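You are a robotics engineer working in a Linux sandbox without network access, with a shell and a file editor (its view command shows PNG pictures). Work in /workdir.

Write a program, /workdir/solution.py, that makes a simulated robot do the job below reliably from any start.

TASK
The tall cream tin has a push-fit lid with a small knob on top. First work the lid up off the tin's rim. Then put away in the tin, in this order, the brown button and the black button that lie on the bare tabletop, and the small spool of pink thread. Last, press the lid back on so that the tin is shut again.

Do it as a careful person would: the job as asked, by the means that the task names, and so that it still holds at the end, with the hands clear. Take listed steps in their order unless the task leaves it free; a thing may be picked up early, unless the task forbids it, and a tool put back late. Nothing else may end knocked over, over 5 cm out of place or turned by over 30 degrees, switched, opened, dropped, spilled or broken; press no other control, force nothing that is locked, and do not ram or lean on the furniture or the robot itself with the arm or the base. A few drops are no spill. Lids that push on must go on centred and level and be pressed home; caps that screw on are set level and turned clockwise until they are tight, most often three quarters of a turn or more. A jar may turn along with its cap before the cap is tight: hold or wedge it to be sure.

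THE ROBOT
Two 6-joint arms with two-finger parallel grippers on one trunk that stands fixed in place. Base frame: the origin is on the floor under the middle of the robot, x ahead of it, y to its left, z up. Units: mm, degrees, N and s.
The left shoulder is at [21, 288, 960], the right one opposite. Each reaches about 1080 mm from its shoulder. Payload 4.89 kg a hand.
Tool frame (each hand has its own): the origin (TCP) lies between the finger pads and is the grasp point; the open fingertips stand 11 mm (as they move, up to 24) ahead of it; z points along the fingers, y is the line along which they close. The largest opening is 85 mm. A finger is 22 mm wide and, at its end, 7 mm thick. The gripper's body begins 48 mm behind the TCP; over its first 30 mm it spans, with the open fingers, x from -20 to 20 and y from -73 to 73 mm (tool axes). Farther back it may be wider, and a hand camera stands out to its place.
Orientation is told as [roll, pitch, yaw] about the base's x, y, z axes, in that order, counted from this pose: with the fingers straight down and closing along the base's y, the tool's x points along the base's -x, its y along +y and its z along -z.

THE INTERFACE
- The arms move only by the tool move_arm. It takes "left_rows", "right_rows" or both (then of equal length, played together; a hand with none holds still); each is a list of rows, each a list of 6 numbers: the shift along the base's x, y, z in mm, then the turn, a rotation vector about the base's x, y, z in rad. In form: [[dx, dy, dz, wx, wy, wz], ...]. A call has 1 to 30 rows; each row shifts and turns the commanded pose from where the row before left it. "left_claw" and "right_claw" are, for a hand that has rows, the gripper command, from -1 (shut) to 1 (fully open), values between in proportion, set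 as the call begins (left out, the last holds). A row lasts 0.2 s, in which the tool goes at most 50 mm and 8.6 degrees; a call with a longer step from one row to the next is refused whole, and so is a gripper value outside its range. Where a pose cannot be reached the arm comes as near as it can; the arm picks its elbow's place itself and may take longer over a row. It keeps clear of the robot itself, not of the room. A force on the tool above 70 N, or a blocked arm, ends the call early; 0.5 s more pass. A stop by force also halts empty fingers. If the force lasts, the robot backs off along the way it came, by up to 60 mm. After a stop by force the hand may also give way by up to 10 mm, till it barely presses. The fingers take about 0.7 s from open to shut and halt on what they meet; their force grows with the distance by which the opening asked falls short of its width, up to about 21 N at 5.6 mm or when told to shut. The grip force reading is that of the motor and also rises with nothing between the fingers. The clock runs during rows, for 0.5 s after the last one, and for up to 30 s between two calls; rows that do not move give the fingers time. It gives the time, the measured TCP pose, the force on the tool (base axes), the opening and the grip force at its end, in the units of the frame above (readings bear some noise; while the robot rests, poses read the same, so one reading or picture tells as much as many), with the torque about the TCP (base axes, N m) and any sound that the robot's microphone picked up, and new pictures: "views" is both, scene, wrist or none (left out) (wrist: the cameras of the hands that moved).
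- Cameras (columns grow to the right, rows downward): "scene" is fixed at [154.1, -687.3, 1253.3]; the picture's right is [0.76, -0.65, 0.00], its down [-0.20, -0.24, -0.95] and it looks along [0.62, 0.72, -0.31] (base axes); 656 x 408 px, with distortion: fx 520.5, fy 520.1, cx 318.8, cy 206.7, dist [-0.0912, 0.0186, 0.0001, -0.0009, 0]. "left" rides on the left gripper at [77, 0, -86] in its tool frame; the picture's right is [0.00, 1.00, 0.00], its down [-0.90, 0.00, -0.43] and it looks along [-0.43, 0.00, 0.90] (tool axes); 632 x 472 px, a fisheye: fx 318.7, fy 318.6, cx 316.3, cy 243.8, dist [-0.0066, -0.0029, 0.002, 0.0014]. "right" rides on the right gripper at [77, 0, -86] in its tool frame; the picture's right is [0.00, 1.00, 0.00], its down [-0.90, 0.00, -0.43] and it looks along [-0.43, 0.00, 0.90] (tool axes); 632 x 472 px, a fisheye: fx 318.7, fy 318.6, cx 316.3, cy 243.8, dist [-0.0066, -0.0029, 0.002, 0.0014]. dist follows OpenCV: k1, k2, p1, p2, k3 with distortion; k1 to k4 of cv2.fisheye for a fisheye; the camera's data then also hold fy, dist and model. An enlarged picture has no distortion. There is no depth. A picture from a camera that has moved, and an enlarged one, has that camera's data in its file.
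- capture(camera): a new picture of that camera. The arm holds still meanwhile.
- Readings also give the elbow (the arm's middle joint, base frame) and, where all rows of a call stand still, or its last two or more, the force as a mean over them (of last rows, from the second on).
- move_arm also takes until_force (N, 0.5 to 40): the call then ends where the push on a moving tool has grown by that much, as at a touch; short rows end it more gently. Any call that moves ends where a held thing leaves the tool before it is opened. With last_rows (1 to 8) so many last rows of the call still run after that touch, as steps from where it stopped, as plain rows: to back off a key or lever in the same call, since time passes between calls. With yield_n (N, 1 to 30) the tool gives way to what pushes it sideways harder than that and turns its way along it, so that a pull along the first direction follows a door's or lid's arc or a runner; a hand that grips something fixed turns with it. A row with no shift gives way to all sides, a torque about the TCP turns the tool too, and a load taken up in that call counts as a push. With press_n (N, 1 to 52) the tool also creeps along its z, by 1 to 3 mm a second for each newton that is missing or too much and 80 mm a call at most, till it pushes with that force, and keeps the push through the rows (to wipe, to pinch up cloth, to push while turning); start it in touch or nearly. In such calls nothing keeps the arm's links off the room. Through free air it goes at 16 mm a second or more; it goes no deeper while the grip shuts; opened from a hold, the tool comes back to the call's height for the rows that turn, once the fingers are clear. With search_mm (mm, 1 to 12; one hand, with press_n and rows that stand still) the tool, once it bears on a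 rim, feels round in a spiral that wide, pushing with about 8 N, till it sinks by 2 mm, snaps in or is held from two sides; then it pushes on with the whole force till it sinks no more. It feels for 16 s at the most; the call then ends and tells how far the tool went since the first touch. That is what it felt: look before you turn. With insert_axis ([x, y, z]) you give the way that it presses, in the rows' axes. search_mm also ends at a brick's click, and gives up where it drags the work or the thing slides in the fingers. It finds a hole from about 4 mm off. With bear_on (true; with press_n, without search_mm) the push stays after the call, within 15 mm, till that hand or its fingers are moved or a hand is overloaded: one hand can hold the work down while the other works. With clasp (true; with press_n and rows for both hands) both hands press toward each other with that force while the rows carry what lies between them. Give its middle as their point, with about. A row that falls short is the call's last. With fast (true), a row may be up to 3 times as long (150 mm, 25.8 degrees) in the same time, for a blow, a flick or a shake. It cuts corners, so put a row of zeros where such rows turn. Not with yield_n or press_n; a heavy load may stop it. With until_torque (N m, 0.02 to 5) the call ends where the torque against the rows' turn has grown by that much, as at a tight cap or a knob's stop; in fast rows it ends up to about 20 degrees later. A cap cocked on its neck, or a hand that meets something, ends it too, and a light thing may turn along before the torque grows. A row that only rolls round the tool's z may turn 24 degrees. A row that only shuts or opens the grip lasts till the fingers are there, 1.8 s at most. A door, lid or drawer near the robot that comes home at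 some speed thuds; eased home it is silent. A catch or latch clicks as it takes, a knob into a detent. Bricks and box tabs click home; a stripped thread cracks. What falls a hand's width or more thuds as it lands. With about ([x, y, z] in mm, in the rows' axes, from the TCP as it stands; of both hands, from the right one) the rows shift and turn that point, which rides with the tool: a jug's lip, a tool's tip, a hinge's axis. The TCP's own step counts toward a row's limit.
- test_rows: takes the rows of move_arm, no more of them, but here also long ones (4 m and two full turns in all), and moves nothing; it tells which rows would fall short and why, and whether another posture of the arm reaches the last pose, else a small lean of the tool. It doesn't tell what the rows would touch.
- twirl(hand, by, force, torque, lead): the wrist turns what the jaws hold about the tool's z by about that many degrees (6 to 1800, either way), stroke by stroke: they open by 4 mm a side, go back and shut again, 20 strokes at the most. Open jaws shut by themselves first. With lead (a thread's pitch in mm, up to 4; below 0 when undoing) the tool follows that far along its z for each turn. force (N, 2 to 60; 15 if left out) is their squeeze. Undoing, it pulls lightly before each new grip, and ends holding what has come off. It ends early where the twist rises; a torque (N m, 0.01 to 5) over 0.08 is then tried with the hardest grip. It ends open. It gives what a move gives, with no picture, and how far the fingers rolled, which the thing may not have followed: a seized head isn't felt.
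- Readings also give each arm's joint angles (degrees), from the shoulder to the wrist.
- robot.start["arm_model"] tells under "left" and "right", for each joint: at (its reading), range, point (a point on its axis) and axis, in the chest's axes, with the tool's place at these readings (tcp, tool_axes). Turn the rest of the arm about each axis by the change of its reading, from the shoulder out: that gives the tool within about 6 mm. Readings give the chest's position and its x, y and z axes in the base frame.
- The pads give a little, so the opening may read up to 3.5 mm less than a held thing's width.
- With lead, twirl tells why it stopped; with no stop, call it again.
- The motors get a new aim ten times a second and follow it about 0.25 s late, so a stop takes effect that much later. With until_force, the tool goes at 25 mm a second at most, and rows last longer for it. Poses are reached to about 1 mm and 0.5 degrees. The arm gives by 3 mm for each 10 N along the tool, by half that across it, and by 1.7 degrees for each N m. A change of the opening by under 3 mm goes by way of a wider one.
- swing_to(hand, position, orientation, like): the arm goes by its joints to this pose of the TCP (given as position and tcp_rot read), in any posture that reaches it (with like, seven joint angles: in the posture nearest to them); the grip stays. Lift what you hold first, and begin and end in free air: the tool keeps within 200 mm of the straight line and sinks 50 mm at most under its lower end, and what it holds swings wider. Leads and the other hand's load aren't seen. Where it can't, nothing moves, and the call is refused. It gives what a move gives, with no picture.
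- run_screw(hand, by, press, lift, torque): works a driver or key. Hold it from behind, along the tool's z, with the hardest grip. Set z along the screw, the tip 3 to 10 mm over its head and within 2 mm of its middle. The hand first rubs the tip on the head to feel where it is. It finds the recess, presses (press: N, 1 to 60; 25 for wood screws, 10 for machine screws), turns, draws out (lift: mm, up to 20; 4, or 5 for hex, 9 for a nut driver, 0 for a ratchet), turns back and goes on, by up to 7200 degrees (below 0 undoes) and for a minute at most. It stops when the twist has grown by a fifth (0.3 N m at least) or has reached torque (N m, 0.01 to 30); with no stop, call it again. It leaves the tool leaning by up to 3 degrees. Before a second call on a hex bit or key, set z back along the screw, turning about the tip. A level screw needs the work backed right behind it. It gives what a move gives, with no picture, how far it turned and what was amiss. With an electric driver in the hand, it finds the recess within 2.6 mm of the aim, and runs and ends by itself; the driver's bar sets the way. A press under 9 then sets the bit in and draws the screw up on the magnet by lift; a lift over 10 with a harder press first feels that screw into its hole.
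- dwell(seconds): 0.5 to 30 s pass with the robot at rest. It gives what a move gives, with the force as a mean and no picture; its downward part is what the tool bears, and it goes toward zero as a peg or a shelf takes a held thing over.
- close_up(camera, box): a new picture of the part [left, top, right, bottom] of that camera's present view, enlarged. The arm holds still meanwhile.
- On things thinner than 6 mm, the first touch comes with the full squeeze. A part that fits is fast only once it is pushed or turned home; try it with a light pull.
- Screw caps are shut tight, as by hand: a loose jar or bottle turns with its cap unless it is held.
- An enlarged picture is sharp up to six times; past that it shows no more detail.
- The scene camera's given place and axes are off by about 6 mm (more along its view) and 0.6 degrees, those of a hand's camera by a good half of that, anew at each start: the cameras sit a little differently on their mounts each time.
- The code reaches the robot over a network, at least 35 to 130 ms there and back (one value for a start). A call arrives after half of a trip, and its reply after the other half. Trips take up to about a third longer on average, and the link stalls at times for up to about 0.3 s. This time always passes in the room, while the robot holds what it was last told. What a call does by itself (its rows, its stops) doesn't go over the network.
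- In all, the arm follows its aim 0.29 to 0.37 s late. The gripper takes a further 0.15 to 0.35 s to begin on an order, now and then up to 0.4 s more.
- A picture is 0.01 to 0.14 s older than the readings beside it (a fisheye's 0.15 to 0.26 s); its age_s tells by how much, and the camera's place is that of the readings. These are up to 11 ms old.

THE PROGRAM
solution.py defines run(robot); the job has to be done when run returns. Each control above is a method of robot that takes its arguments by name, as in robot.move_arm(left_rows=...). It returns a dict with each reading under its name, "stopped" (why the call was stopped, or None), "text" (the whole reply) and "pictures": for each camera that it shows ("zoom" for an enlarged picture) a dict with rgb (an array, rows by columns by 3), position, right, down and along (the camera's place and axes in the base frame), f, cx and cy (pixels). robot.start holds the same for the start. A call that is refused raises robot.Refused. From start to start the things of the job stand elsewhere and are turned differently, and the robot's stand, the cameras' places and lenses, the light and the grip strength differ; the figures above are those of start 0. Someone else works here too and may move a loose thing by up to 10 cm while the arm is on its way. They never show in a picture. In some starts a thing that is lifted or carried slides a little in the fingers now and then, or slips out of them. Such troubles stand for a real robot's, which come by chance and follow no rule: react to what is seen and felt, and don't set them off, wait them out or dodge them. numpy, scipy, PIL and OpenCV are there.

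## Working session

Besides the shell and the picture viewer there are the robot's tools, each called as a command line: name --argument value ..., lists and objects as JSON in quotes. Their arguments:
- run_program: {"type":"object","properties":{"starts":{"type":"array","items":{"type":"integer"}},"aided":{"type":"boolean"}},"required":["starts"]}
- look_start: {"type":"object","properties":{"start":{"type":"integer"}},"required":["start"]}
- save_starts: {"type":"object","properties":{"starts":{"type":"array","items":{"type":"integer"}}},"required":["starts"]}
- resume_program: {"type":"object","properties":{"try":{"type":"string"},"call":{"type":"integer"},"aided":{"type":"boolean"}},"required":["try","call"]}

Start 0 reads:
time_s: 0.0
left_position: [543.2, 137.6, 1114.9]
left_tcp_rot: [0.0, 0.0, 0.0]
left_force: [-0.3, -0.3, 0.5]
left_torque: [0.0, -0.01, 0.0]
left_width: 85.4
left_grip_force: 0.1
left_joint angles: [16.4, 7.1, 0.0, 86.6, 93.7, 90.0, 16.4]
left_elbow: [108.1, 398.7, 1381.3]
right_position: [567.1, -355.9, 1123.1]
right_tcp_rot: [0.0, 0.0, 0.0]
right_force: [1.0, -0.9, -0.8]
right_torque: [-0.06, -0.04, 0.0]
right_width: 85.4
right_grip_force: 0.1
right_joint angles: [-8.0, 0.2, 0.0, 92.7, 92.9, 90.0, -8.0]
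right_elbow: [64.6, -411.7, 1384.7]
chest position: [-0.0, 0.0, 959.8]
chest axes: [[1.0, 0.0, 0.0], [0.0, 1.0, 0.0], [0.0, 0.0, 1.0]]
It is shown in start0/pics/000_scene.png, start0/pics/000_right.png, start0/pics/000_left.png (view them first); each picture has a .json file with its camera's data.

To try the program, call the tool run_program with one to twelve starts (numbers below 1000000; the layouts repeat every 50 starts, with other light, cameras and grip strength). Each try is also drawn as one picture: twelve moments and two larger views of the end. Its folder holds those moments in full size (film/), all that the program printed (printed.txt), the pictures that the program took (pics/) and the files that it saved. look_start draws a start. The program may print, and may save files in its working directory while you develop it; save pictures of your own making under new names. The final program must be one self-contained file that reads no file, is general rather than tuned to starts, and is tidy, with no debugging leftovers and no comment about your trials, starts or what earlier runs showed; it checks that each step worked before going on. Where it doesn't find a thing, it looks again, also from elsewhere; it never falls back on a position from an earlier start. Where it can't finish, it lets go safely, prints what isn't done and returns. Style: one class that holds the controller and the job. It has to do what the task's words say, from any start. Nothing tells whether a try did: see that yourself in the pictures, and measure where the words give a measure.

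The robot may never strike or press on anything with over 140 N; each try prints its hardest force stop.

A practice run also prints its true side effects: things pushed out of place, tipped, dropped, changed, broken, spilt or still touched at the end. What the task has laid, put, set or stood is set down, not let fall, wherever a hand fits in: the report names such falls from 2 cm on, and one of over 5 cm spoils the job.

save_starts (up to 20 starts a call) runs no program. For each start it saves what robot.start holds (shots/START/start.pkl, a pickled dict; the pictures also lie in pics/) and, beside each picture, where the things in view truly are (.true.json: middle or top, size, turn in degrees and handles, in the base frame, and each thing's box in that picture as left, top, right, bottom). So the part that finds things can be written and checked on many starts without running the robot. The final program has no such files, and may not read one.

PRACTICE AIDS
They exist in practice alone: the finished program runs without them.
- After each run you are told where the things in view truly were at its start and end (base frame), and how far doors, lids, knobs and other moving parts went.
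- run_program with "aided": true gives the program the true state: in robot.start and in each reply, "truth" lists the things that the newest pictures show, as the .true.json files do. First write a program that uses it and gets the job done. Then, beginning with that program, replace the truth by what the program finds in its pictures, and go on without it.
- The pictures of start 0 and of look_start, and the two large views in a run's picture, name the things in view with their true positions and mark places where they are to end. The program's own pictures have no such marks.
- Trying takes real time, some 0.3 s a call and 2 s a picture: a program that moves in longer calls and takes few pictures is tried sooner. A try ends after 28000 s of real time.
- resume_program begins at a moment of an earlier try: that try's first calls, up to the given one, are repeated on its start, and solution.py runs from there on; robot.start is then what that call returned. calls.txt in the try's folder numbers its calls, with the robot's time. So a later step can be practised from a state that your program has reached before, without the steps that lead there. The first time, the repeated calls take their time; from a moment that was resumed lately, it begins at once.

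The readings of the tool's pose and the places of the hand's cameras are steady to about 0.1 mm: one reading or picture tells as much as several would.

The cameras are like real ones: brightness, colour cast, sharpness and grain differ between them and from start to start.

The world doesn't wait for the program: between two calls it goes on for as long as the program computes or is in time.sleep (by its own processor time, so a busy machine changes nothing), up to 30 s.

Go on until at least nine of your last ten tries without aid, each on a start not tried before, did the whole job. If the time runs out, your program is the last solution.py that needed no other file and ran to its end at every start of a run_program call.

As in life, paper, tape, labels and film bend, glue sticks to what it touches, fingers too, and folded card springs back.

```bash
cd /workdir; ls -laR . | head -50; cat start0/pics/*.json; nproc; free -g; python3 -c "import numpy, scipy, cv2, PIL; print(numpy.__version__, scipy.__version__, cv2.__version__, PIL.__version__)"; pip list 2>/dev/null
```

```text
.:
total 16
drwxr-xr-x  4 agent agent 4096 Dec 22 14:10 .
drwxr-xr-x 22 root  root  4096 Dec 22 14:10 ..
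drwxr-xr-x  2 agent agent 4096 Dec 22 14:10 pics
drwxr-xr-x  3 agent agent 4096 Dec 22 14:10 start0

./pics:
total 8
drwxr-xr-x 2 agent agent 4096 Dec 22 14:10 .
drwxr-xr-x 4 agent agent 4096 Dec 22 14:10 ..

./start0:
total 12
drwxr-xr-x 3 agent agent 4096 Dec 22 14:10 .
drwxr-xr-x 4 agent agent 4096 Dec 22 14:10 ..
drwxr-xr-x 2 agent agent 4096 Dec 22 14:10 pics

./start0/pics:
total 1028
drwxr-xr-x 2 agent agent   4096 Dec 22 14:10 .
drwxr-xr-x 3 agent agent   4096 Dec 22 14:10 ..
-rw-r--r-- 1 agent agent    270 Jan  1  1970 000_left.json
-rw-r--r-- 1 agent agent 337694 Jan  1  1970 000_left.png
-rw-r--r-- 1 agent agent    272 Jan  1  1970 000_right.json
-rw-r--r-- 1 agent agent 353827 Jan  1  1970 000_right.png
-rw-r--r-- 1 agent agent    273 Jan  1  1970 000_scene.json
-rw-r--r-- 1 agent agent 333981 Jan  1  1970 000_scene.png
{"position": [467.4, 137.8, 1202.0], "right": [0.0003, 1.0, -0.0009], "down": [0.9026, 0.0001, 0.4304], "along": [0.4304, -0.0009, -0.9026], "f": 318.7, "cx": 316.3, "cy": 243.8, "fy": 318.6, "dist": [-0.0066, -0.0029, 0.002, 0.0014], "model": "fisheye", "age_s": 0.232}{"position": [490.7, -354.8, 1210.3], "right": [0.0005, 1.0, -0.0004], "down": [0.9027, -0.0003, 0.4303], "along": [0.4303, -0.0005, -0.9027], "f": 318.7, "cx": 316.3, "cy": 243.8, "fy": 318.6, "dist": [-0.0066, -0.0029, 0.002, 0.0014], "model": "fisheye", "age_s": 0.192}{"position": [154.1, -687.3, 1253.3], "right": [0.7602, -0.6497, 0.0], "down": [-0.204, -0.2387, -0.9494], "along": [0.6168, 0.7218, -0.314], "f": 520.5, "cx": 318.8, "cy": 206.7, "fy": 520.1, "dist": [-0.0912, 0.0186, 0.0001, -0.0009, 0], "model": "radial", "age_s": 0.11}2
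               total        used        free      shared  buff/cache   available
Mem:               3           0           3           0           0           3
Swap:              0           0           0
2.3.5 1.16.1 4.12.0 12.3.0
```

View /workdir/start0/pics/000_scene.png

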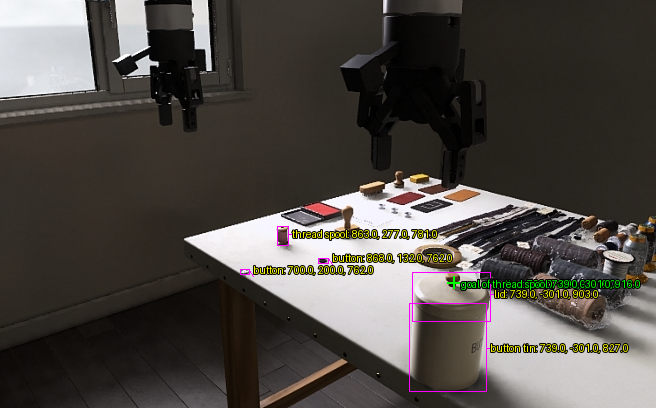

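View /workdir/start0/pics/000_right.png

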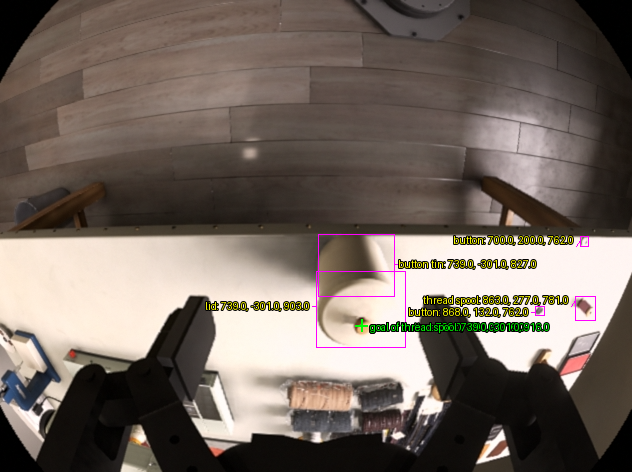

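View /workdir/start0/pics/000_left.png

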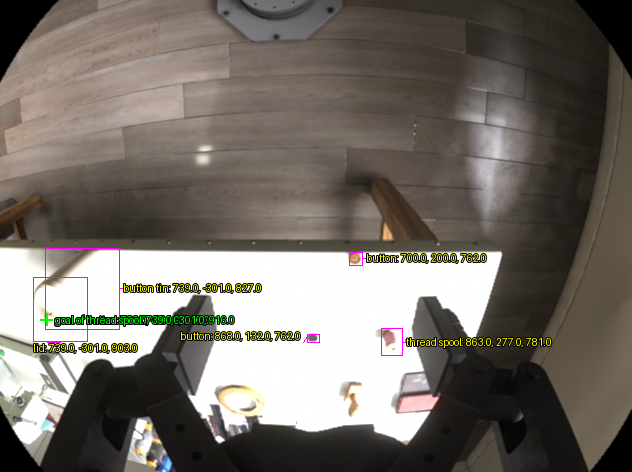

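save_starts --starts '[0,1,2,3,4,5,6,7,8,9,10,11,12,13,14,15,16,17,18,19]'

```text
shots/0: start.pkl, pics/000_scene.true.json, pics/000_right.true.json, pics/000_left.true.json
shots/1: start.pkl, pics/000_scene.true.json, pics/000_right.true.json, pics/000_left.true.json
shots/2: start.pkl, pics/000_scene.true.json, pics/000_right.true.json, pics/000_left.true.json
shots/3: start.pkl, pics/000_scene.true.json, pics/000_right.true.json, pics/000_left.true.json
shots/4: start.pkl, pics/000_scene.true.json, pics/000_right.true.json, pics/000_left.true.json
shots/5: start.pkl, pics/000_scene.true.json, pics/000_right.true.json, pics/000_left.true.json
shots/6: start.pkl, pics/000_scene.true.json, pics/000_right.true.json, pics/000_left.true.json
shots/7: start.pkl, pics/000_scene.true.json, pics/000_right.true.json, pics/000_left.true.json
shots/8: start.pkl, pics/000_scene.true.json, pics/000_right.true.json, pics/000_left.true.json
shots/9: start.pkl, pics/000_scene.true.json, pics/000_right.true.json, pics/000_left.true.json
shots/10: start.pkl, pics/000_scene.true.json, pics/000_right.true.json, pics/000_left.true.json
shots/11: start.pkl, pics/000_scene.true.json, pics/000_right.true.json, pics/000_left.true.json
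shots/12: start.pkl, pics/000_scene.true.json, pics/000_right.true.json, pics/000_left.true.json
shots/13: start.pkl, pics/000_scene.true.json, pics/000_right.true.json, pics/000_left.true.json
shots/14: start.pkl, pics/000_scene.true.json, pics/000_right.true.json, pics/000_left.true.json
shots/15: start.pkl, pics/000_scene.true.json, pics/000_right.true.json, pics/000_left.true.json
shots/16: start.pkl, pics/000_scene.true.json, pics/000_right.true.json, pics/000_left.true.json
shots/17: start.pkl, pics/000_scene.true.json, pics/000_right.true.json, pics/000_left.true.json
shots/18: start.pkl, pics/000_scene.true.json, pics/000_right.true.json, pics/000_left.true.json
shots/19: start.pkl, pics/000_scene.true.json, pics/000_right.true.json, pics/000_left.true.json
```

```bash
cd /workdir; ls shots shots/0 shots/0/pics; cat shots/0/pics/000_scene.true.json; echo; python3 -c "
import pickle
s=pickle.load(open('shots/0/start.pkl','rb'))
for k,v in s.items():
    if k=='pictures':
        for c,p in v.items(): print(c,{a:(b.shape if a=='rgb' else b) for a,b in p.items()})
    else: print(k,':',v)
"
```

```text
shots:
0
1
10
11
12
13
14
15
16
17
18
19
2
3
4
5
6
7
8
9

shots/0:
pics
start.pkl

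shots/0/pics:
000_left.json
000_left.png
000_left.true.json
000_right.json
000_right.png
000_right.true.json
000_scene.json
000_scene.png
000_scene.true.json
{"time_s": 0.0, "things": [{"name": "button tin", "centre": [739.0, -301.0, 827.0], "size": [106.0, 106.0, 135.0], "yaw": 22.0, "tilt": 0, "foot_top_z": [760.0, 895.0], "box": [409, 303, 486, 391]}, {"name": "button", "centre": [700.0, 200.0, 762.0], "size": [22.0, 21.0, 4.0], "yaw": -73.0, "tilt": 0, "foot_top_z": [760.0, 764.0], "box": [240, 269, 249, 274]}, {"name": "button", "centre": [868.0, 132.0, 762.0], "size": [22.0, 21.0, 4.0], "yaw": -104.0, "tilt": 0, "foot_top_z": [760.0, 764.0], "box": [318, 258, 328, 263]}, {"name": "thread spool", "centre": [863.0, 277.0, 781.0], "size": [28.0, 28.0, 43.0], "yaw": -152.0, "tilt": 0, "foot_top_z": [760.0, 803.0], "box": [277, 226, 288, 245]}, {"name": "lid", "centre": [739.0, -301.0, 903.0], "size": [112.0, 112.0, 44.0], "yaw": 22.0, "tilt": 0, "foot_top_z": [881.0, 925.0], "handles": [[739.0, -301.0, 920.0]], "box": [412, 272, 490, 321]}]}
stopped : None
text : time_s: 0.0
left_position: [543.2, 137.6, 1114.9]
left_tcp_rot: [0.0, 0.0, 0.0]
left_force: [-0.3, -0.3, 0.5]
left_torque: [0.0, -0.01, 0.0]
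left_width: 85.4
left_grip_force: 0.1
left_joint angles: [16.4, 7.1, 0.0, 86.6, 93.7, 90.0, 16.4]
left_elbow: [108.1, 398.7, 1381.3]
right_position: [567.1, -355.9, 1123.1]
right_tcp_rot: [0.0, 0.0, 0.0]
right_force: [1.0, -0.9, -0.8]
right_torque: [-0.06, -0.04, 0.0]
right_width: 85.4
right_grip_force: 0.1
right_joint angles: [-8.0, 0.2, 0.0, 92.7, 92.9, 90.0, -8.0]
right_elbow: [64.6, -411.7, 1384.7]
chest position: [-0.0, 0.0, 959.8]
chest axes: [[1.0, 0.0, 0.0], [0.0, 1.0, 0.0], [0.0, 0.0, 1.0]]
time_s : 0.0
left_position : [543.2, 137.6, 1114.9]
left_tcp_rot : [0.0, 0.0, 0.0]
left_force : [-0.3, -0.3, 0.5]
left_torque : [0.0, -0.01, 0.0]
left_width : 85.4
left_grip_force : 0.1
left_joint angles : [16.4, 7.1, 0.0, 86.6, 93.7, 90.0, 16.4]
left_elbow : [108.1, 398.7, 1381.3]
right_position : [567.1, -355.9, 1123.1]
right_tcp_rot : [0.0, 0.0, 0.0]
right_force : [1.0, -0.9, -0.8]
right_torque : [-0.06, -0.04, 0.0]
right_width : 85.4
right_grip_force : 0.1
right_joint angles : [-8.0, 0.2, 0.0, 92.7, 92.9, 90.0, -8.0]
right_elbow : [64.6, -411.7, 1384.7]
chest position : [-0.0, 0.0, 959.8]
chest axes : [[1.0, 0.0, 0.0], [0.0, 1.0, 0.0], [0.0, 0.0, 1.0]]
scene {'position': array([ 154.1, -687.3, 1253.3]), 'right': array([ 0.7602, -0.6497,  0.    ]), 'down': array([-0.204 , -0.2387, -0.9494]), 'along': array([ 0.6168,  0.7218, -0.314 ]), 'f': 520.5, 'cx': 318.8, 'cy': 206.7, 'fy': 520.1, 'dist': array([-0.0912,  0.0186,  0.0001, -0.0009,  0.    ]), 'model': 'radial', 'age_s': 0.11, 'rgb': (408, 656, 3)}
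right {'position': array([ 490.7, -354.8, 1210.3]), 'right': array([ 5.e-04,  1.e+00, -4.e-04]), 'down': array([ 9.027e-01, -3.000e-04,  4.303e-01]), 'along': array([ 4.303e-01, -5.000e-04, -9.027e-01]), 'f': 318.7, 'cx': 316.3, 'cy': 243.8, 'fy': 318.6, 'dist': array([-0.0066, -0.0029,  0.002 ,  0.0014]), 'model': 'fisheye', 'age_s': 0.192, 'rgb': (472, 632, 3)}
left {'position': array([ 467.4,  137.8, 1202. ]), 'right': array([ 3.e-04,  1.e+00, -9.e-04]), 'down': array([9.026e-01, 1.000e-04, 4.304e-01]), 'along': array([ 4.304e-01, -9.000e-04, -9.026e-01]), 'f': 318.7, 'cx': 316.3, 'cy': 243.8, 'fy': 318.6, 'dist': array([-0.0066, -0.0029,  0.002 ,  0.0014]), 'model': 'fisheye', 'age_s': 0.232, 'rgb': (472, 632, 3)}
arm_model : {'left': {'at': [16.44, 7.07, 0.0, 86.59, 93.67, 89.99, 16.45], 'range': [[-170.0, 170.0], [-95.0, 112.0], [0.0, 0.0], [2.0, 164.0], [-66.0, 273.0], [-170.0, 170.0], [-175.0, 175.0]], 'point': [[60.0, 420.0, 0.0], [21.0, 287.6, 0.0], [21.0, 287.6, 0.0], [108.2, 398.5, 421.8], [483.4, 287.8, 396.8], [447.4, 166.0, 396.8], [543.4, 137.7, 296.8]], 'axis': [[0.0, 0.0, -1.0], [0.2829, 0.9591, 0.0], [0.0, 0.0, 0.0], [0.2829, 0.9591, 0.0], [-0.2829, -0.9591, 0.0], [0.9591, -0.2829, 0.0002], [-0.0002, 0.0003, 1.0]], 'slides': [False, False, False, False, False, False, False], 'tcp': [543.4, 137.6, 154.8], 'tool_axes': [[-1.0, -0.0002, -0.0002], [-0.0002, 1.0, -0.0003], [0.0002, -0.0003, -1.0]]}, 'right': {'at': [-7.99, 0.23, 0.0, 92.66, 92.89, 90.0, -7.99], 'range': [[-170.0, 170.0], [-95.0, 112.0], [0.0, 0.0], [2.0, 164.0], [-66.0, 273.0], [-170.0, 170.0], [-175.0, 175.0]], 'point': [[60.0, -420.0, 0.0], [79.2, -283.3, 0.0], [79.2, -283.3, 0.0], [62.7, -413.3, 425.0], [450.4, -467.7, 405.2], [468.0, -342.0, 405.2], [567.0, -355.9, 305.3]], 'axis': [[0.0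, 0.0, 1.0], [0.1391, 0.9903, 0.0], [0.0, 0.0, 0.0], [0.1391, 0.9903, 0.0], [-0.1391, -0.9903, 0.0], [-0.9903, 0.1391, 0.0], [0.0, 0.0, -1.0]], 'slides': [False, False, False, False, False, False, False], 'tcp': [567.1, -355.9, 163.2], 'tool_axes': [[-1.0, 0.0, 0.0], [0.0, 1.0, 0.0], [0.0, 0.0, -1.0]]}}
```

save_starts --starts '[20,21,22,23,24,25,26,27,28,29]'

```text
shots/20: start.pkl, pics/000_scene.true.json, pics/000_right.true.json, pics/000_left.true.json
shots/21: start.pkl, pics/000_scene.true.json, pics/000_right.true.json, pics/000_left.true.json
shots/22: start.pkl, pics/000_scene.true.json, pics/000_right.true.json, pics/000_left.true.json
shots/23: start.pkl, pics/000_scene.true.json, pics/000_right.true.json, pics/000_left.true.json
shots/24: start.pkl, pics/000_scene.true.json, pics/000_right.true.json, pics/000_left.true.json
shots/25: start.pkl, pics/000_scene.true.json, pics/000_right.true.json, pics/000_left.true.json
shots/26: start.pkl, pics/000_scene.true.json, pics/000_right.true.json, pics/000_left.true.json
shots/27: start.pkl, pics/000_scene.true.json, pics/000_right.true.json, pics/000_left.true.json
shots/28: start.pkl, pics/000_scene.true.json, pics/000_right.true.json, pics/000_left.true.json
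shots/29: start.pkl, pics/000_scene.true.json, pics/000_right.true.json, pics/000_left.true.json
```

```bash
cd /workdir; cat > tools_list.py <<'E'
import pickle, json, glob, os, numpy as np
for i in sorted(int(x) for x in os.listdir('shots')):
    s=pickle.load(open(f'shots/{i}/start.pkl','rb'))
    th={}
    for c in ['scene','left','right']:
        for t in json.load(open(f'shots/{i}/pics/000_{c}.true.json'))['things']:
            th[(t['name'],tuple(t['centre']))]=t
    print(i,'L',s['left_position'],s['left_tcp_rot'],'R',s['right_position'],s['right_tcp_rot'],'chest',s['chest position'],'cam',s['pictures']['scene']['position'])
    for k,t in th.items():
        print('     ',t['name'],t['centre'],t['size'],t['yaw'],t['tilt'],t['foot_top_z'],t.get('handles',''))
E
python3 tools_list.py
```

```text
0 L [543.2, 137.6, 1114.9] [0.0, 0.0, 0.0] R [567.1, -355.9, 1123.1] [0.0, 0.0, 0.0] chest [-0.0, 0.0, 959.8] cam [ 154.1 -687.3 1253.3]
      button tin [739.0, -301.0, 827.0] [106.0, 106.0, 135.0] 22.0 0 [760.0, 895.0] 
      button [700.0, 200.0, 762.0] [22.0, 21.0, 4.0] -73.0 0 [760.0, 764.0] 
      button [868.0, 132.0, 762.0] [22.0, 21.0, 4.0] -104.0 0 [760.0, 764.0] 
      thread spool [863.0, 277.0, 781.0] [28.0, 28.0, 43.0] -152.0 0 [760.0, 803.0] 
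      lid [739.0, -301.0, 903.0] [112.0, 112.0, 44.0] 22.0 0 [881.0, 925.0] [[739.0, -301.0, 920.0]]
1 L [523.9, 199.4, 1180.2] [0.0, 0.0, 0.0] R [571.4, -210.6, 1163.3] [0.0, 0.0, 0.0] chest [0.1, -0.2, 959.9] cam [1294.1  541.1 1276.7]
      button tin [911.0, -169.0, 827.0] [106.0, 106.0, 135.0] 36.0 0 [760.0, 895.0] 
      button [778.0, 42.0, 762.0] [22.0, 21.0, 4.0] 36.0 0 [760.0, 764.0] 
      button [948.0, 215.0, 762.0] [22.0, 21.0, 4.0] 98.0 0 [760.0, 764.0] 
      thread spool [912.0, 63.0, 781.0] [28.0, 28.0, 43.0] 9.0 0 [760.0, 803.0] 
      lid [911.0, -169.0, 903.0] [112.0, 112.0, 44.0] 36.0 0 [881.0, 925.0] [[911.0, -169.0, 920.0]]
2 L [545.5, 129.3, 1140.9] [0.0, 0.0, 0.0] R [464.3, -313.9, 1176.6] [0.0, 0.0, 0.0] chest [0.1, 0.2, 960.0] cam [1147.5  457.3 1235.5]
      button tin [774.0, -290.0, 827.0] [106.0, 106.0, 135.0] -151.0 0 [760.0, 895.0] 
      button [784.0, -165.0, 762.0] [22.0, 21.0, 4.0] -83.0 0 [760.0, 764.0] 
      button [866.0, -87.0, 762.0] [22.0, 21.0, 4.0] 100.0 0 [760.0, 764.0] 
      thread spool [834.0, 32.0, 781.0] [28.0, 28.0, 43.0] -146.0 0 [760.0, 803.0] 
      lid [774.0, -290.0, 903.0] [112.0, 112.0, 44.0] -151.0 0 [881.0, 925.0] [[774.0, -290.0, 920.0]]
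3 L [523.9, 294.1, 1130.8] [0.0, 0.0, 0.0] R [561.6, -220.8, 1114.0] [0.0, 0.0, 0.0] chest [0.1, 0.0, 960.1] cam [ 924.4  849.  1182.2]
      button tin [941.0, 35.0, 827.0] [106.0, 106.0, 135.0] -131.0 0 [760.0, 895.0] 
      button [766.0, -123.0, 762.0] [22.0, 21.0, 4.0] 73.0 0 [760.0, 764.0] 
      button [893.0, 295.0, 762.0] [22.0, 21.0, 4.0] -4.0 0 [760.0, 764.0] 
      thread spool [872.0, 339.0, 781.0] [28.0, 28.0, 43.0] -22.0 0 [760.0, 803.0] 
4 L [594.8, 322.7, 1169.9] [0.0, 0.0, 0.0] R [454.4, -136.5, 1202.7] [0.0, -0.1, 0.0] chest [-0.0, -0.1, 960.1] cam [ 248.  -602.6 1120.6]
      button tin [870.0, -31.0, 827.0] [106.0, 106.0, 135.0] 141.0 0 [760.0, 895.0] 
      button [685.0, 140.0, 762.0] [22.0, 21.0, 4.0] 49.0 0 [760.0, 764.0] 
      button [652.0, 146.0, 762.0] [22.0, 21.0, 4.0] 128.0 0 [760.0, 764.0] 
      thread spool [746.0, 303.0, 781.0] [28.0, 28.0, 43.0] 78.0 0 [760.0, 803.0] 
5 L [517.9, 214.2, 1179.7] [0.0, 0.0, 0.0] R [519.4, -211.3, 1150.2] [0.0, 0.0, 0.0] chest [0.1, -0.1, 960.1] cam [ 657.9 -689.7 1300.4]
      button tin [818.0, -24.0, 827.0] [106.0, 106.0, 135.0] -110.0 0 [760.0, 895.0] 
      button [771.0, 156.0, 762.0] [22.0, 21.0, 4.0] -103.0 0 [760.0, 764.0] 
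      button [714.0, -60.0, 762.0] [22.0, 21.0, 4.0] -159.0 0 [760.0, 764.0] 
      thread spool [831.0, 268.0, 781.0] [28.0, 28.0, 43.0] 78.0 0 [760.0, 803.0] 
      lid [818.0, -24.0, 903.0] [112.0, 112.0, 44.0] -110.0 0 [881.0, 925.0] [[818.0, -24.0, 920.0]]
6 L [582.1, 295.4, 1121.2] [0.0, 0.0, 0.0] R [532.2, -175.8, 1182.6] [0.0, 0.0, 0.0] chest [-0.1, -0.1, 960.0] cam [1330.3  696.4 1180.6]
      button tin [980.0, -43.0, 827.0] [106.0, 106.0, 135.0] -156.0 0 [760.0, 895.0] 
      button [962.0, 115.0, 762.0] [22.0, 21.0, 4.0] 57.0 0 [760.0, 764.0] 
      button [876.0, 87.0, 762.0] [22.0, 21.0, 4.0] -71.0 0 [760.0, 764.0] 
      thread spool [789.0, 297.0, 781.0] [28.0, 28.0, 43.0] -71.0 0 [760.0, 803.0] 
7 L [549.9, 108.4, 1132.3] [0.0, 0.0, 0.0] R [538.2, -254.2, 1165.5] [0.0, 0.0, 0.0] chest [-0.1, -0.0, 959.9] cam [1427.  -278.3 1227.2]
      button tin [748.0, -254.0, 827.0] [106.0, 106.0, 135.0] -62.0 0 [760.0, 895.0] 
      button [880.0, -130.0, 762.0] [22.0, 21.0, 4.0] -105.0 0 [760.0, 764.0] 
      button [697.0, 9.0, 762.0] [22.0, 21.0, 4.0] 120.0 0 [760.0, 764.0] 
      thread spool [656.0, 320.0, 781.0] [28.0, 28.0, 43.0] 67.0 0 [760.0, 803.0] 
      lid [748.0, -254.0, 903.0] [112.0, 112.0, 44.0] -62.0 0 [881.0, 925.0] [[748.0, -254.0, 920.0]]
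8 L [469.1, 68.8, 1189.2] [0.0, 0.0, 0.0] R [433.0, -355.8, 1183.8] [0.0, 0.0, 0.0] chest [0.0, -0.0, 959.9] cam [1048.4  542.3 1304.7]
      button tin [752.0, -392.0, 827.0] [106.0, 106.0, 135.0] -99.0 0 [760.0, 895.0] 
      button [854.0, -155.0, 762.0] [22.0, 21.0, 4.0] -93.0 0 [760.0, 764.0] 
      button [876.0, -4.0, 762.0] [22.0, 21.0, 4.0] -9.0 0 [760.0, 764.0] 
      thread spool [888.0, 125.0, 781.0] [28.0, 28.0, 43.0] 20.0 0 [760.0, 803.0] 
      lid [752.0, -392.0, 903.0] [112.0, 112.0, 44.0] -99.0 0 [881.0, 925.0] [[752.0, -392.0, 920.0]]
9 L [545.6, 128.6, 1152.6] [0.0, 0.0, 0.0] R [494.1, -264.8, 1122.7] [0.0, 0.0, 0.0] chest [-0.1, -0.0, 960.2] cam [ 704.3 -792.4 1262.9]
      button tin [864.0, -188.0, 827.0] [106.0, 106.0, 135.0] -157.0 0 [760.0, 895.0] 
      button [805.0, 106.0, 762.0] [22.0, 21.0, 4.0] 161.0 0 [760.0, 764.0] 
      button [783.0, 25.0, 762.0] [22.0, 21.0, 4.0] 36.0 0 [760.0, 764.0] 
      thread spool [684.0, -1.0, 781.0] [28.0, 28.0, 43.0] -110.0 0 [760.0, 803.0] 
      lid [864.0, -188.0, 903.0] [112.0, 112.0, 44.0] -157.0 0 [881.0, 925.0] [[864.0, -188.0, 920.0]]
10 L [570.8, 177.3, 1109.6] [0.0, 0.0, 0.0] R [523.7, -199.1, 1110.2] [0.1, 0.0, 0.0] chest [-0.0, 0.0, 960.0] cam [1257.1  614.8 1245.3]
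      button tin [881.0, -173.0, 827.0] [106.0, 106.0, 135.0] -171.0 0 [760.0, 895.0] 
      button [905.0, 25.0, 762.0] [22.0, 21.0, 4.0] -109.0 0 [760.0, 764.0] 
      button [801.0, 96.0, 762.0] [22.0, 21.0, 4.0] -105.0 0 [760.0, 764.0] 
      thread spool [843.0, 319.0, 781.0] [28.0, 28.0, 43.0] -6.0 0 [760.0, 803.0] 
      lid [881.0, -173.0, 903.0] [112.0, 112.0, 44.0] -171.0 0 [881.0, 925.0] [[881.0, -173.0, 920.0]]
11 L [520.1, 209.0, 1209.7] [0.0, 0.0, 0.0] R [518.8, -212.7, 1209.1] [0.0, 0.0, 0.0] chest [0.1, -0.1, 960.1] cam [1382.9  460.6 1130.8]
      button tin [850.0, -152.0, 827.0] [106.0, 106.0, 135.0] 172.0 0 [760.0, 895.0] 
      button [854.0, -49.0, 762.0] [22.0, 21.0, 4.0] 118.0 0 [760.0, 764.0] 
      button [812.0, 70.0, 762.0] [22.0, 21.0, 4.0] 172.0 0 [760.0, 764.0] 
      thread spool [922.0, 127.0, 781.0] [28.0, 28.0, 43.0] -62.0 0 [760.0, 803.0] 
12 L [494.1, 264.7, 1169.0] [0.0, 0.0, 0.0] R [399.2, -575.2, 1154.7] [0.0, 0.0, 0.0] chest [0.0, 0.1, 959.9] cam [1636.9 -263.  1379.7]
      button tin [897.0, -79.0, 827.0] [106.0, 106.0, 135.0] 112.0 0 [760.0, 895.0] 
      button [860.0, 166.0, 762.0] [22.0, 21.0, 4.0] 35.0 0 [760.0, 764.0] 
      button [927.0, 343.0, 762.0] [22.0, 21.0, 4.0] 28.0 0 [760.0, 764.0] 
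      thread spool [781.0, 423.0, 781.0] [28.0, 28.0, 43.0] -69.0 0 [760.0, 803.0] 
13 L [520.6, 208.5, 1121.9] [0.0, 0.0, 0.0] R [608.9, -339.4, 1108.9] [0.0, 0.0, 0.0] chest [-0.0, 0.1, 959.9] cam [1036.   598.  1221.4]
      button tin [830.0, -80.0, 827.0] [106.0, 106.0, 135.0] -18.0 0 [760.0, 895.0] 
      button [716.0, -50.0, 762.0] [22.0, 21.0, 4.0] -75.0 0 [760.0, 764.0] 
      button [837.0, 5.0, 762.0] [22.0, 21.0, 4.0] 62.0 0 [760.0, 764.0] 
      thread spool [714.0, 104.0, 781.0] [28.0, 28.0, 43.0] 79.0 0 [760.0, 803.0] 
      lid [830.0, -80.0, 903.0] [112.0, 112.0, 44.0] -18.0 0 [881.0, 925.0] [[830.0, -80.0, 920.0]]
14 L [527.0, 190.9, 1145.8] [0.0, 0.0, 0.0] R [577.0, -289.4, 1145.8] [0.0, 0.0, 0.0] chest [0.2, -0.1, 960.0] cam [ 952.   689.  1286.3]
      button tin [942.0, -202.0, 827.0] [106.0, 106.0, 135.0] 136.0 0 [760.0, 895.0] 
      button [898.0, 135.0, 762.0] [22.0, 21.0, 4.0] -80.0 0 [760.0, 764.0] 
      button [809.0, -73.0, 762.0] [22.0, 21.0, 4.0] 83.0 0 [760.0, 764.0] 
      thread spool [765.0, 103.0, 781.0] [28.0, 28.0, 43.0] -117.0 0 [760.0, 803.0] 
      lid [942.0, -202.0, 903.0] [112.0, 112.0, 44.0] 136.0 0 [881.0, 925.0] [[942.0, -202.0, 920.0]]
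15 L [520.8, 207.0, 1190.4] [0.0, 0.0, 0.0] R [513.9, -223.8, 1155.7] [0.0, 0.0, 0.0] chest [-0.1, -0.1, 960.1] cam [1485.1  114.5 1226.4]
      button tin [752.0, -124.0, 827.0] [106.0, 106.0, 135.0] 123.0 0 [760.0, 895.0] 
      button [859.0, -48.0, 762.0] [22.0, 21.0, 4.0] -164.0 0 [760.0, 764.0] 
      button [862.0, 299.0, 762.0] [22.0, 21.0, 4.0] 16.0 0 [760.0, 764.0] 
      thread spool [859.0, 34.0, 781.0] [28.0, 28.0, 43.0] -152.0 0 [760.0, 803.0] 
      lid [752.0, -124.0, 903.0] [112.0, 112.0, 44.0] 123.0 0 [881.0, 925.0] [[752.0, -124.0, 920.0]]
16 L [527.7, 189.0, 1114.4] [0.0, 0.0, 0.0] R [526.1, -192.5, 1142.5] [0.1, 0.0, 0.0] chest [0.1, -0.2, 960.1] cam [1336.7  530.1 1270.3]
      button tin [920.0, -171.0, 827.0] [106.0, 106.0, 135.0] 119.0 0 [760.0, 895.0] 
      button [950.0, 242.0, 762.0] [22.0, 21.0, 4.0] -33.0 0 [760.0, 764.0] 
      button [759.0, -23.0, 762.0] [22.0, 21.0, 4.0] 62.0 0 [760.0, 764.0] 
      thread spool [964.0, 125.0, 781.0] [28.0, 28.0, 43.0] -74.0 0 [760.0, 803.0] 
17 L [510.5, 231.8, 1213.0] [0.0, 0.0, 0.0] R [463.4, -101.9, 1169.3] [0.0, 0.0, 0.0] chest [-0.0, 0.1, 960.0] cam [ 165.1  617.  1145.6]
      button tin [929.0, 50.0, 827.0] [106.0, 106.0, 135.0] 32.0 0 [760.0, 895.0] 
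      button [753.0, 23.0, 762.0] [22.0, 21.0, 4.0] -54.0 0 [760.0, 764.0] 
      button [839.0, 140.0, 762.0] [22.0, 21.0, 4.0] 175.0 0 [760.0, 764.0] 
      thread spool [939.0, 198.0, 781.0] [28.0, 28.0, 43.0] -9.0 0 [760.0, 803.0] 
18 L [461.8, 108.1, 1190.5] [0.0, 0.0, 0.0] R [486.7, -278.1, 1120.2] [0.0, 0.0, 0.0] chest [-0.2, -0.1, 960.0] cam [  69.8 -639.1 1178.1]
      button tin [830.0, -332.0, 827.0] [106.0, 106.0, 135.0] -27.0 0 [760.0, 895.0] 
      button [762.0, 53.0, 762.0] [22.0, 21.0, 4.0] 10.0 0 [760.0, 764.0] 
      button [735.0, 138.0, 762.0] [22.0, 21.0, 4.0] -36.0 0 [760.0, 764.0] 
      thread spool [790.0, 6.0, 781.0] [28.0, 28.0, 43.0] -48.0 0 [760.0, 803.0] 
      lid [830.0, -332.0, 903.0] [112.0, 112.0, 44.0] -27.0 0 [881.0, 925.0] [[830.0, -332.0, 920.0]]
19 L [462.4, 106.2, 1182.4] [0.0, 0.0, 0.0] R [496.0, -260.8, 1200.3] [0.0, 0.0, 0.0] chest [0.1, 0.1, 960.2] cam [1242.   462.7 1282. ]
      button tin [770.0, -296.0, 827.0] [106.0, 106.0, 135.0] -17.0 0 [760.0, 895.0] 
      button [760.0, 237.0, 762.0] [22.0, 21.0, 4.0] -1.0 0 [760.0, 764.0] 
      button [727.0, -125.0, 762.0] [22.0, 21.0, 4.0] 151.0 0 [760.0, 764.0] 
      thread spool [822.0, 198.0, 781.0] [28.0, 28.0, 43.0] 163.0 0 [760.0, 803.0] 
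      lid [770.0, -296.0, 903.0] [112.0, 112.0, 44.0] -17.0 0 [881.0, 925.0] [[770.0, -296.0, 920.0]]
20 L [520.9, 207.1, 1159.1] [0.0, 0.0, 0.0] R [649.3, -321.6, 1109.1] [0.0, 0.0, 0.0] chest [0.1, -0.0, 959.8] cam [1426.7  166.6 1268.8]
      button tin [731.0, -220.0, 827.0] [106.0, 106.0, 135.0] -76.0 0 [760.0, 895.0] 
      button [888.0, -130.0, 762.0] [22.0, 21.0, 4.0] -11.0 0 [760.0, 764.0] 
      button [691.0, 234.0, 762.0] [22.0, 21.0, 4.0] 30.0 0 [760.0, 764.0] 
      thread spool [856.0, 142.0, 781.0] [28.0, 28.0, 43.0] 67.0 0 [760.0, 803.0] 
      lid [731.0, -220.0, 903.0] [112.0, 112.0, 44.0] -76.0 0 [881.0, 925.0] [[731.0, -220.0, 920.0]]
21 L [602.6, 196.8, 1116.8] [0.0, 0.0, 0.0] R [511.9, -228.2, 1145.5] [0.0, 0.0, 0.0] chest [0.2, -0.1, 960.2] cam [ 840.1  699.3 1300.6]
      button tin [906.0, -68.0, 827.0] [106.0, 106.0, 135.0] 169.0 0 [760.0, 895.0] 
      button [746.0, 46.0, 762.0] [22.0, 21.0, 4.0] -169.0 0 [760.0, 764.0] 
      button [785.0, -27.0, 762.0] [22.0, 21.0, 4.0] -134.0 0 [760.0, 764.0] 
      thread spool [878.0, 112.0, 781.0] [28.0, 28.0, 43.0] 28.0 0 [760.0, 803.0] 
22 L [522.1, 204.0, 1135.4] [0.0, 0.0, 0.0] R [516.3, -218.3, 1135.2] [0.0, 0.0, 0.0] chest [0.2, -0.1, 959.9] cam [1240.6 -505.1 1336.8]
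      button tin [909.0, -177.0, 827.0] [106.0, 106.0, 135.0] -85.0 0 [760.0, 895.0] 
      button [738.0, 71.0, 762.0] [22.0, 21.0, 4.0] -145.0 0 [760.0, 764.0] 
      button [703.0, 298.0, 762.0] [22.0, 21.0, 4.0] -146.0 0 [760.0, 764.0] 
      thread spool [864.0, 359.0, 781.0] [28.0, 28.0, 43.0] 30.0 0 [760.0, 803.0] 
23 L [500.8, 251.5, 1106.2] [0.0, 0.0, 0.0] R [565.8, -248.7, 1146.8] [0.0, 0.0, 0.0] chest [-0.2, -0.0, 960.0] cam [1002.8 -656.2 1321.6]
      button tin [836.0, -129.0, 827.0] [106.0, 106.0, 135.0] 75.0 0 [760.0, 895.0] 
      button [673.0, 20.0, 762.0] [22.0, 21.0, 4.0] -160.0 0 [760.0, 764.0] 
      button [668.0, -15.0, 762.0] [22.0, 21.0, 4.0] 45.0 0 [760.0, 764.0] 
      thread spool [866.0, 266.0, 781.0] [28.0, 28.0, 43.0] -90.0 0 [760.0, 803.0] 
      lid [836.0, -129.0, 903.0] [112.0, 112.0, 44.0] 75.0 0 [881.0, 925.0] [[836.0, -129.0, 920.0]]
24 L [465.3, 91.4, 1208.4] [0.0, 0.0, 0.0] R [491.5, -269.3, 1175.9] [0.0, 0.0, 0.0] chest [0.0, 0.1, 960.1] cam [ 276.3  530.6 1267.8]
      button tin [802.0, -319.0, 827.0] [106.0, 106.0, 135.0] 15.0 0 [760.0, 895.0] 
      button [792.0, 46.0, 762.0] [22.0, 21.0, 4.0] 125.0 0 [760.0, 764.0] 
      button [872.0, -58.0, 762.0] [22.0, 21.0, 4.0] -160.0 0 [760.0, 764.0] 
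      thread spool [785.0, 107.0, 781.0] [28.0, 28.0, 43.0] -119.0 0 [760.0, 803.0] 
      lid [802.0, -319.0, 903.0] [112.0, 112.0, 44.0] 15.0 0 [881.0, 925.0] [[802.0, -319.0, 920.0]]
25 L [541.4, 146.0, 1163.2] [0.0, 0.0, 0.0] R [628.8, -435.3, 1109.1] [0.0, 0.0, 0.0] chest [-0.1, -0.0, 960.0] cam [1430.5 -347.9 1126.9]
      button tin [765.0, -230.0, 827.0] [106.0, 106.0, 135.0] -51.0 0 [760.0, 895.0] 
      button [706.0, 102.0, 762.0] [22.0, 21.0, 4.0] 72.0 0 [760.0, 764.0] 
      button [722.0, -50.0, 762.0] [22.0, 21.0, 4.0] -32.0 0 [760.0, 764.0] 
      thread spool [854.0, 51.0, 781.0] [28.0, 28.0, 43.0] -50.0 0 [760.0, 803.0] 
      lid [765.0, -230.0, 903.0] [112.0, 112.0, 44.0] -51.0 0 [881.0, 925.0] [[765.0, -230.0, 920.0]]
26 L [457.7, 124.5, 1181.2] [0.0, 0.0, 0.0] R [493.7, -265.4, 1168.4] [0.0, 0.0, 0.0] chest [-0.0, 0.1, 959.9] cam [1359.2 -265.2 1259.6]
      button tin [795.0, -242.0, 827.0] [106.0, 106.0, 135.0] 74.0 0 [760.0, 895.0] 
      button [735.0, 146.0, 762.0] [22.0, 21.0, 4.0] 20.0 0 [760.0, 764.0] 
      button [662.0, 142.0, 762.0] [22.0, 21.0, 4.0] -62.0 0 [760.0, 764.0] 
      thread spool [693.0, 79.0, 781.0] [28.0, 28.0, 43.0] 171.0 0 [760.0, 803.0] 
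      lid [795.0, -242.0, 903.0] [112.0, 112.0, 44.0] 74.0 0 [881.0, 925.0] [[795.0, -242.0, 920.0]]
27 L [578.4, 199.4, 1139.9] [0.0, 0.0, 0.1] R [518.9, -306.2, 1134.8] [0.0, 0.0, 0.0] chest [-0.1, 0.1, 959.9] cam [ 926.1  669.6 1276.7]
      button tin [870.0, -219.0, 827.0] [106.0, 106.0, 135.0] 123.0 0 [760.0, 895.0] 
      button [658.0, 70.0, 762.0] [22.0, 21.0, 4.0] -159.0 0 [760.0, 764.0] 
      button [701.0, -65.0, 762.0] [22.0, 21.0, 4.0] 43.0 0 [760.0, 764.0] 
      thread spool [794.0, 74.0, 781.0] [28.0, 28.0, 43.0] -124.0 0 [760.0, 803.0] 
      lid [870.0, -219.0, 903.0] [112.0, 112.0, 44.0] 123.0 0 [881.0, 925.0] [[870.0, -219.0, 920.0]]
28 L [559.3, 266.1, 1119.4] [0.0, 0.0, 0.0] R [456.0, -131.3, 1183.7] [0.0, -0.1, 0.0] chest [0.0, 0.0, 960.0] cam [1009.   723.6 1268.9]
      button tin [821.0, -4.0, 827.0] [106.0, 106.0, 135.0] -2.0 0 [760.0, 895.0] 
      button [829.0, 213.0, 762.0] [22.0, 21.0, 4.0] -44.0 0 [760.0, 764.0] 
      button [684.0, -106.0, 762.0] [22.0, 21.0, 4.0] -27.0 0 [760.0, 764.0] 
      thread spool [780.0, 123.0, 781.0] [28.0, 28.0, 43.0] -59.0 0 [760.0, 803.0] 
      lid [821.0, -4.0, 903.0] [112.0, 112.0, 44.0] -2.0 0 [881.0, 925.0] [[821.0, -4.0, 920.0]]
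29 L [447.5, 157.4, 1205.3] [0.0, 0.0, 0.0] R [632.1, -481.5, 1118.9] [0.0, 0.0, 0.0] chest [0.1, 0.1, 960.0] cam [1433.  -956.6 1471.1]
      button tin [894.0, -322.0, 827.0] [106.0, 106.0, 135.0] -132.0 0 [760.0, 895.0] 
      button [937.0, -178.0, 762.0] [22.0, 21.0, 4.0] -60.0 0 [760.0, 764.0] 
      button [764.0, 90.0, 762.0] [22.0, 21.0, 4.0] -54.0 0 [760.0, 764.0] 
      thread spool [794.0, 260.0, 781.0] [28.0, 28.0, 43.0] 128.0 0 [760.0, 803.0] 
      lid [894.0, -322.0, 903.0] [112.0, 112.0, 44.0] -132.0 0 [881.0, 925.0] [[894.0, -322.0, 920.0]]
```

```bash
cd /workdir; mkdir -p view; cat > mont.py <<'E'
import sys, cv2, numpy as np
def mont(files, out, cols=3, scale=1.0, labels=None):
    ims=[]
    for k,f in enumerate(files):
        im=cv2.imread(f) if isinstance(f,str) else f
        if scale!=1: im=cv2.resize(im,None,fx=scale,fy=scale,interpolation=cv2.INTER_AREA if scale<1 else cv2.INTER_CUBIC)
        im=im.copy()
        cv2.putText(im,(labels[k] if labels else (f[-28:] if isinstance(f,str) else str(k))),(3,14),0,0.45,(0,255,255),1)
        ims.append(im)
    H=max(i.shape[0] for i in ims); W=max(i.shape[1] for i in ims)
    rows=(len(ims)+cols-1)//cols
    M=np.zeros((rows*H,cols*W,3),np.uint8)
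    for k,i in enumerate(ims):
        M[(k//cols)*H:(k//cols)*H+i.shape[0],(k%cols)*W:(k%cols)*W+i.shape[1]]=i
    cv2.imwrite(out,M)
if __name__=='__main__':
    mont(sys.argv[4:],sys.argv[1],int(sys.argv[2]),float(sys.argv[3]))
E
python3 mont.py view/a.jpg 3 1 shots/{1,2,3,4,6,7,12,17,29}/pics/000_scene.png
```

```text
(no output)
```

View /workdir/view/a.jpg

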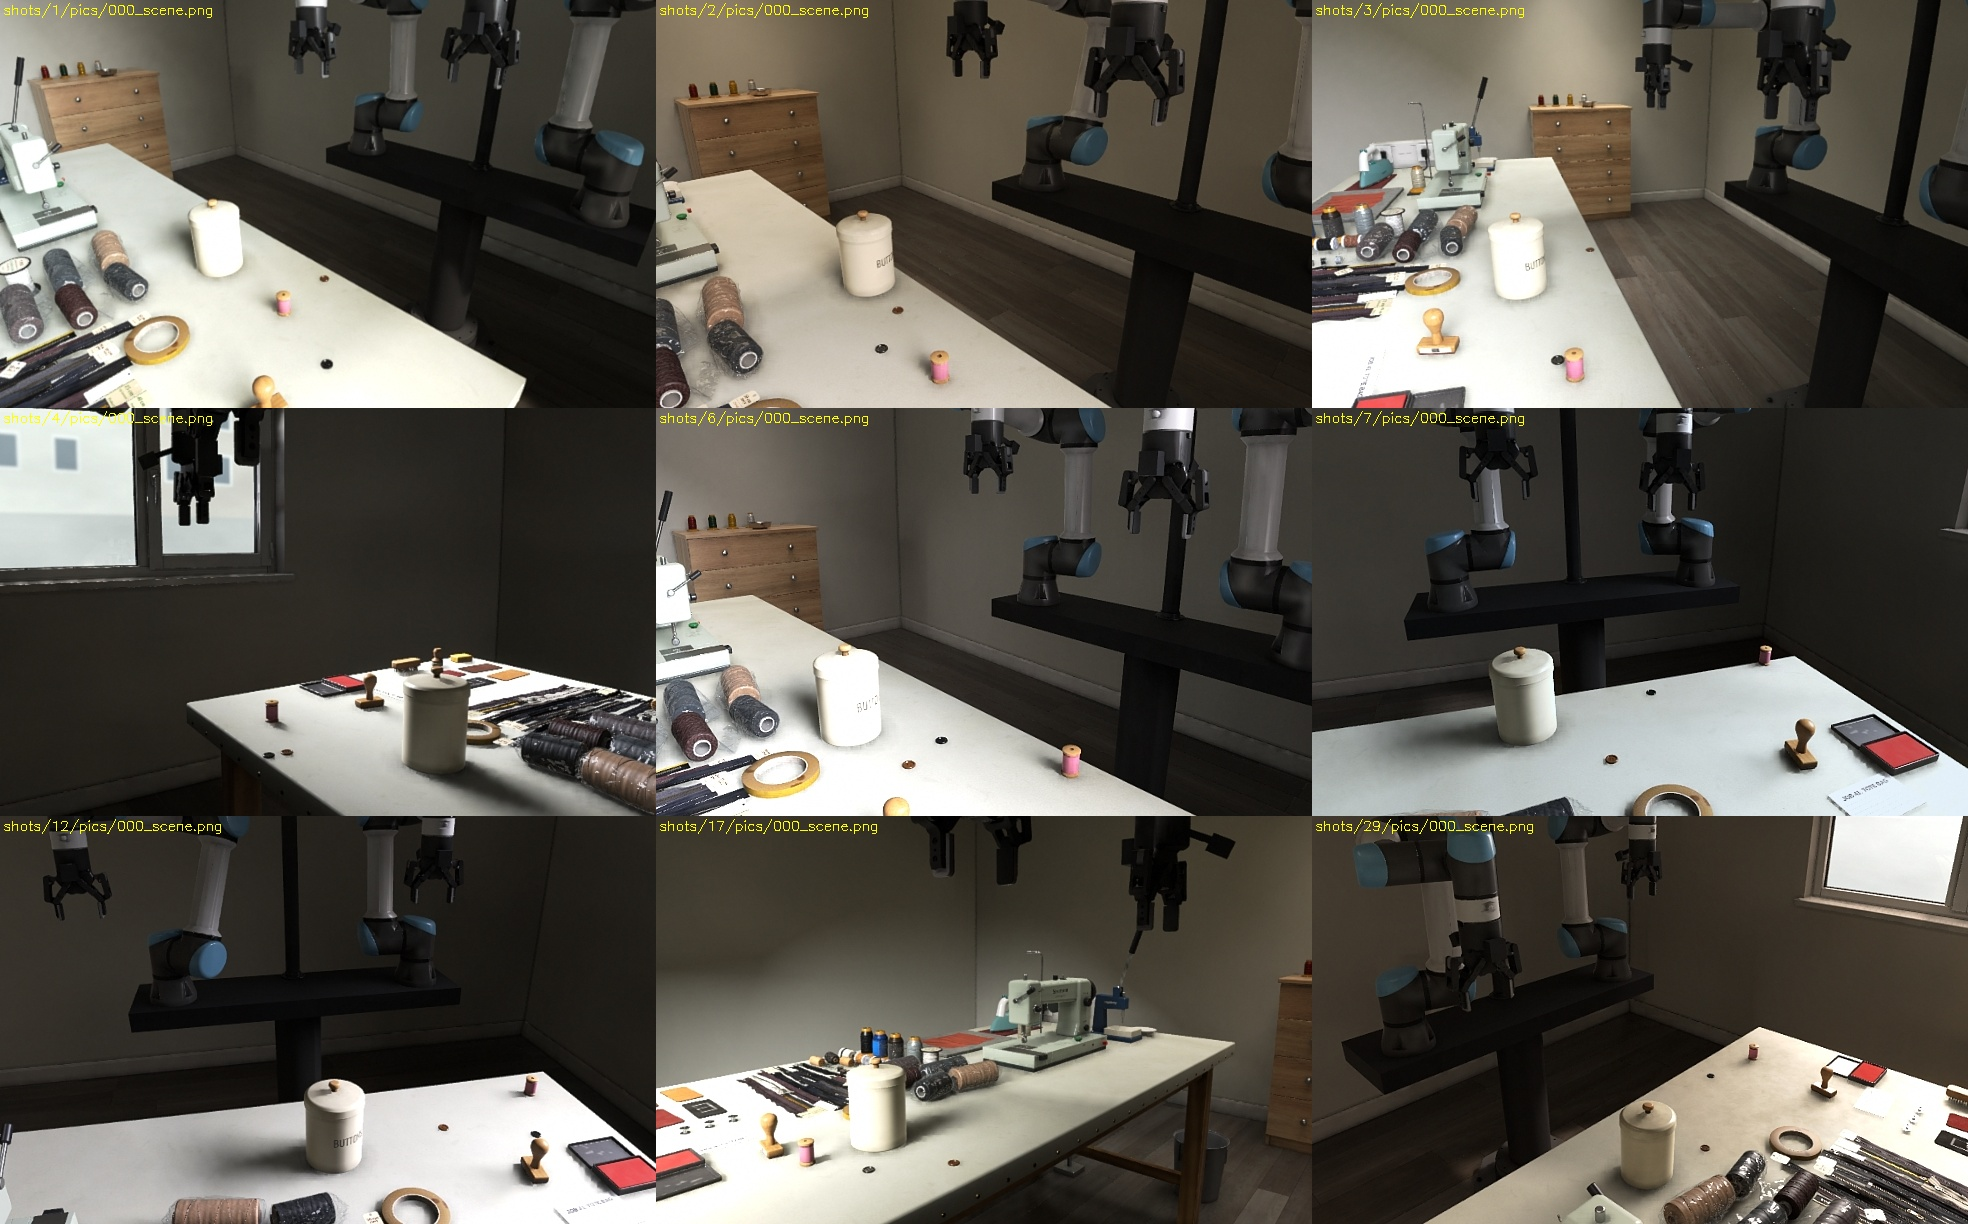

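```bash
cd /workdir; python3 mont.py view/a.jpg 3 1 shots/{1,2,3,4,6,7,12,17,29}/pics/000_left.png
```

```text
(no output)
```

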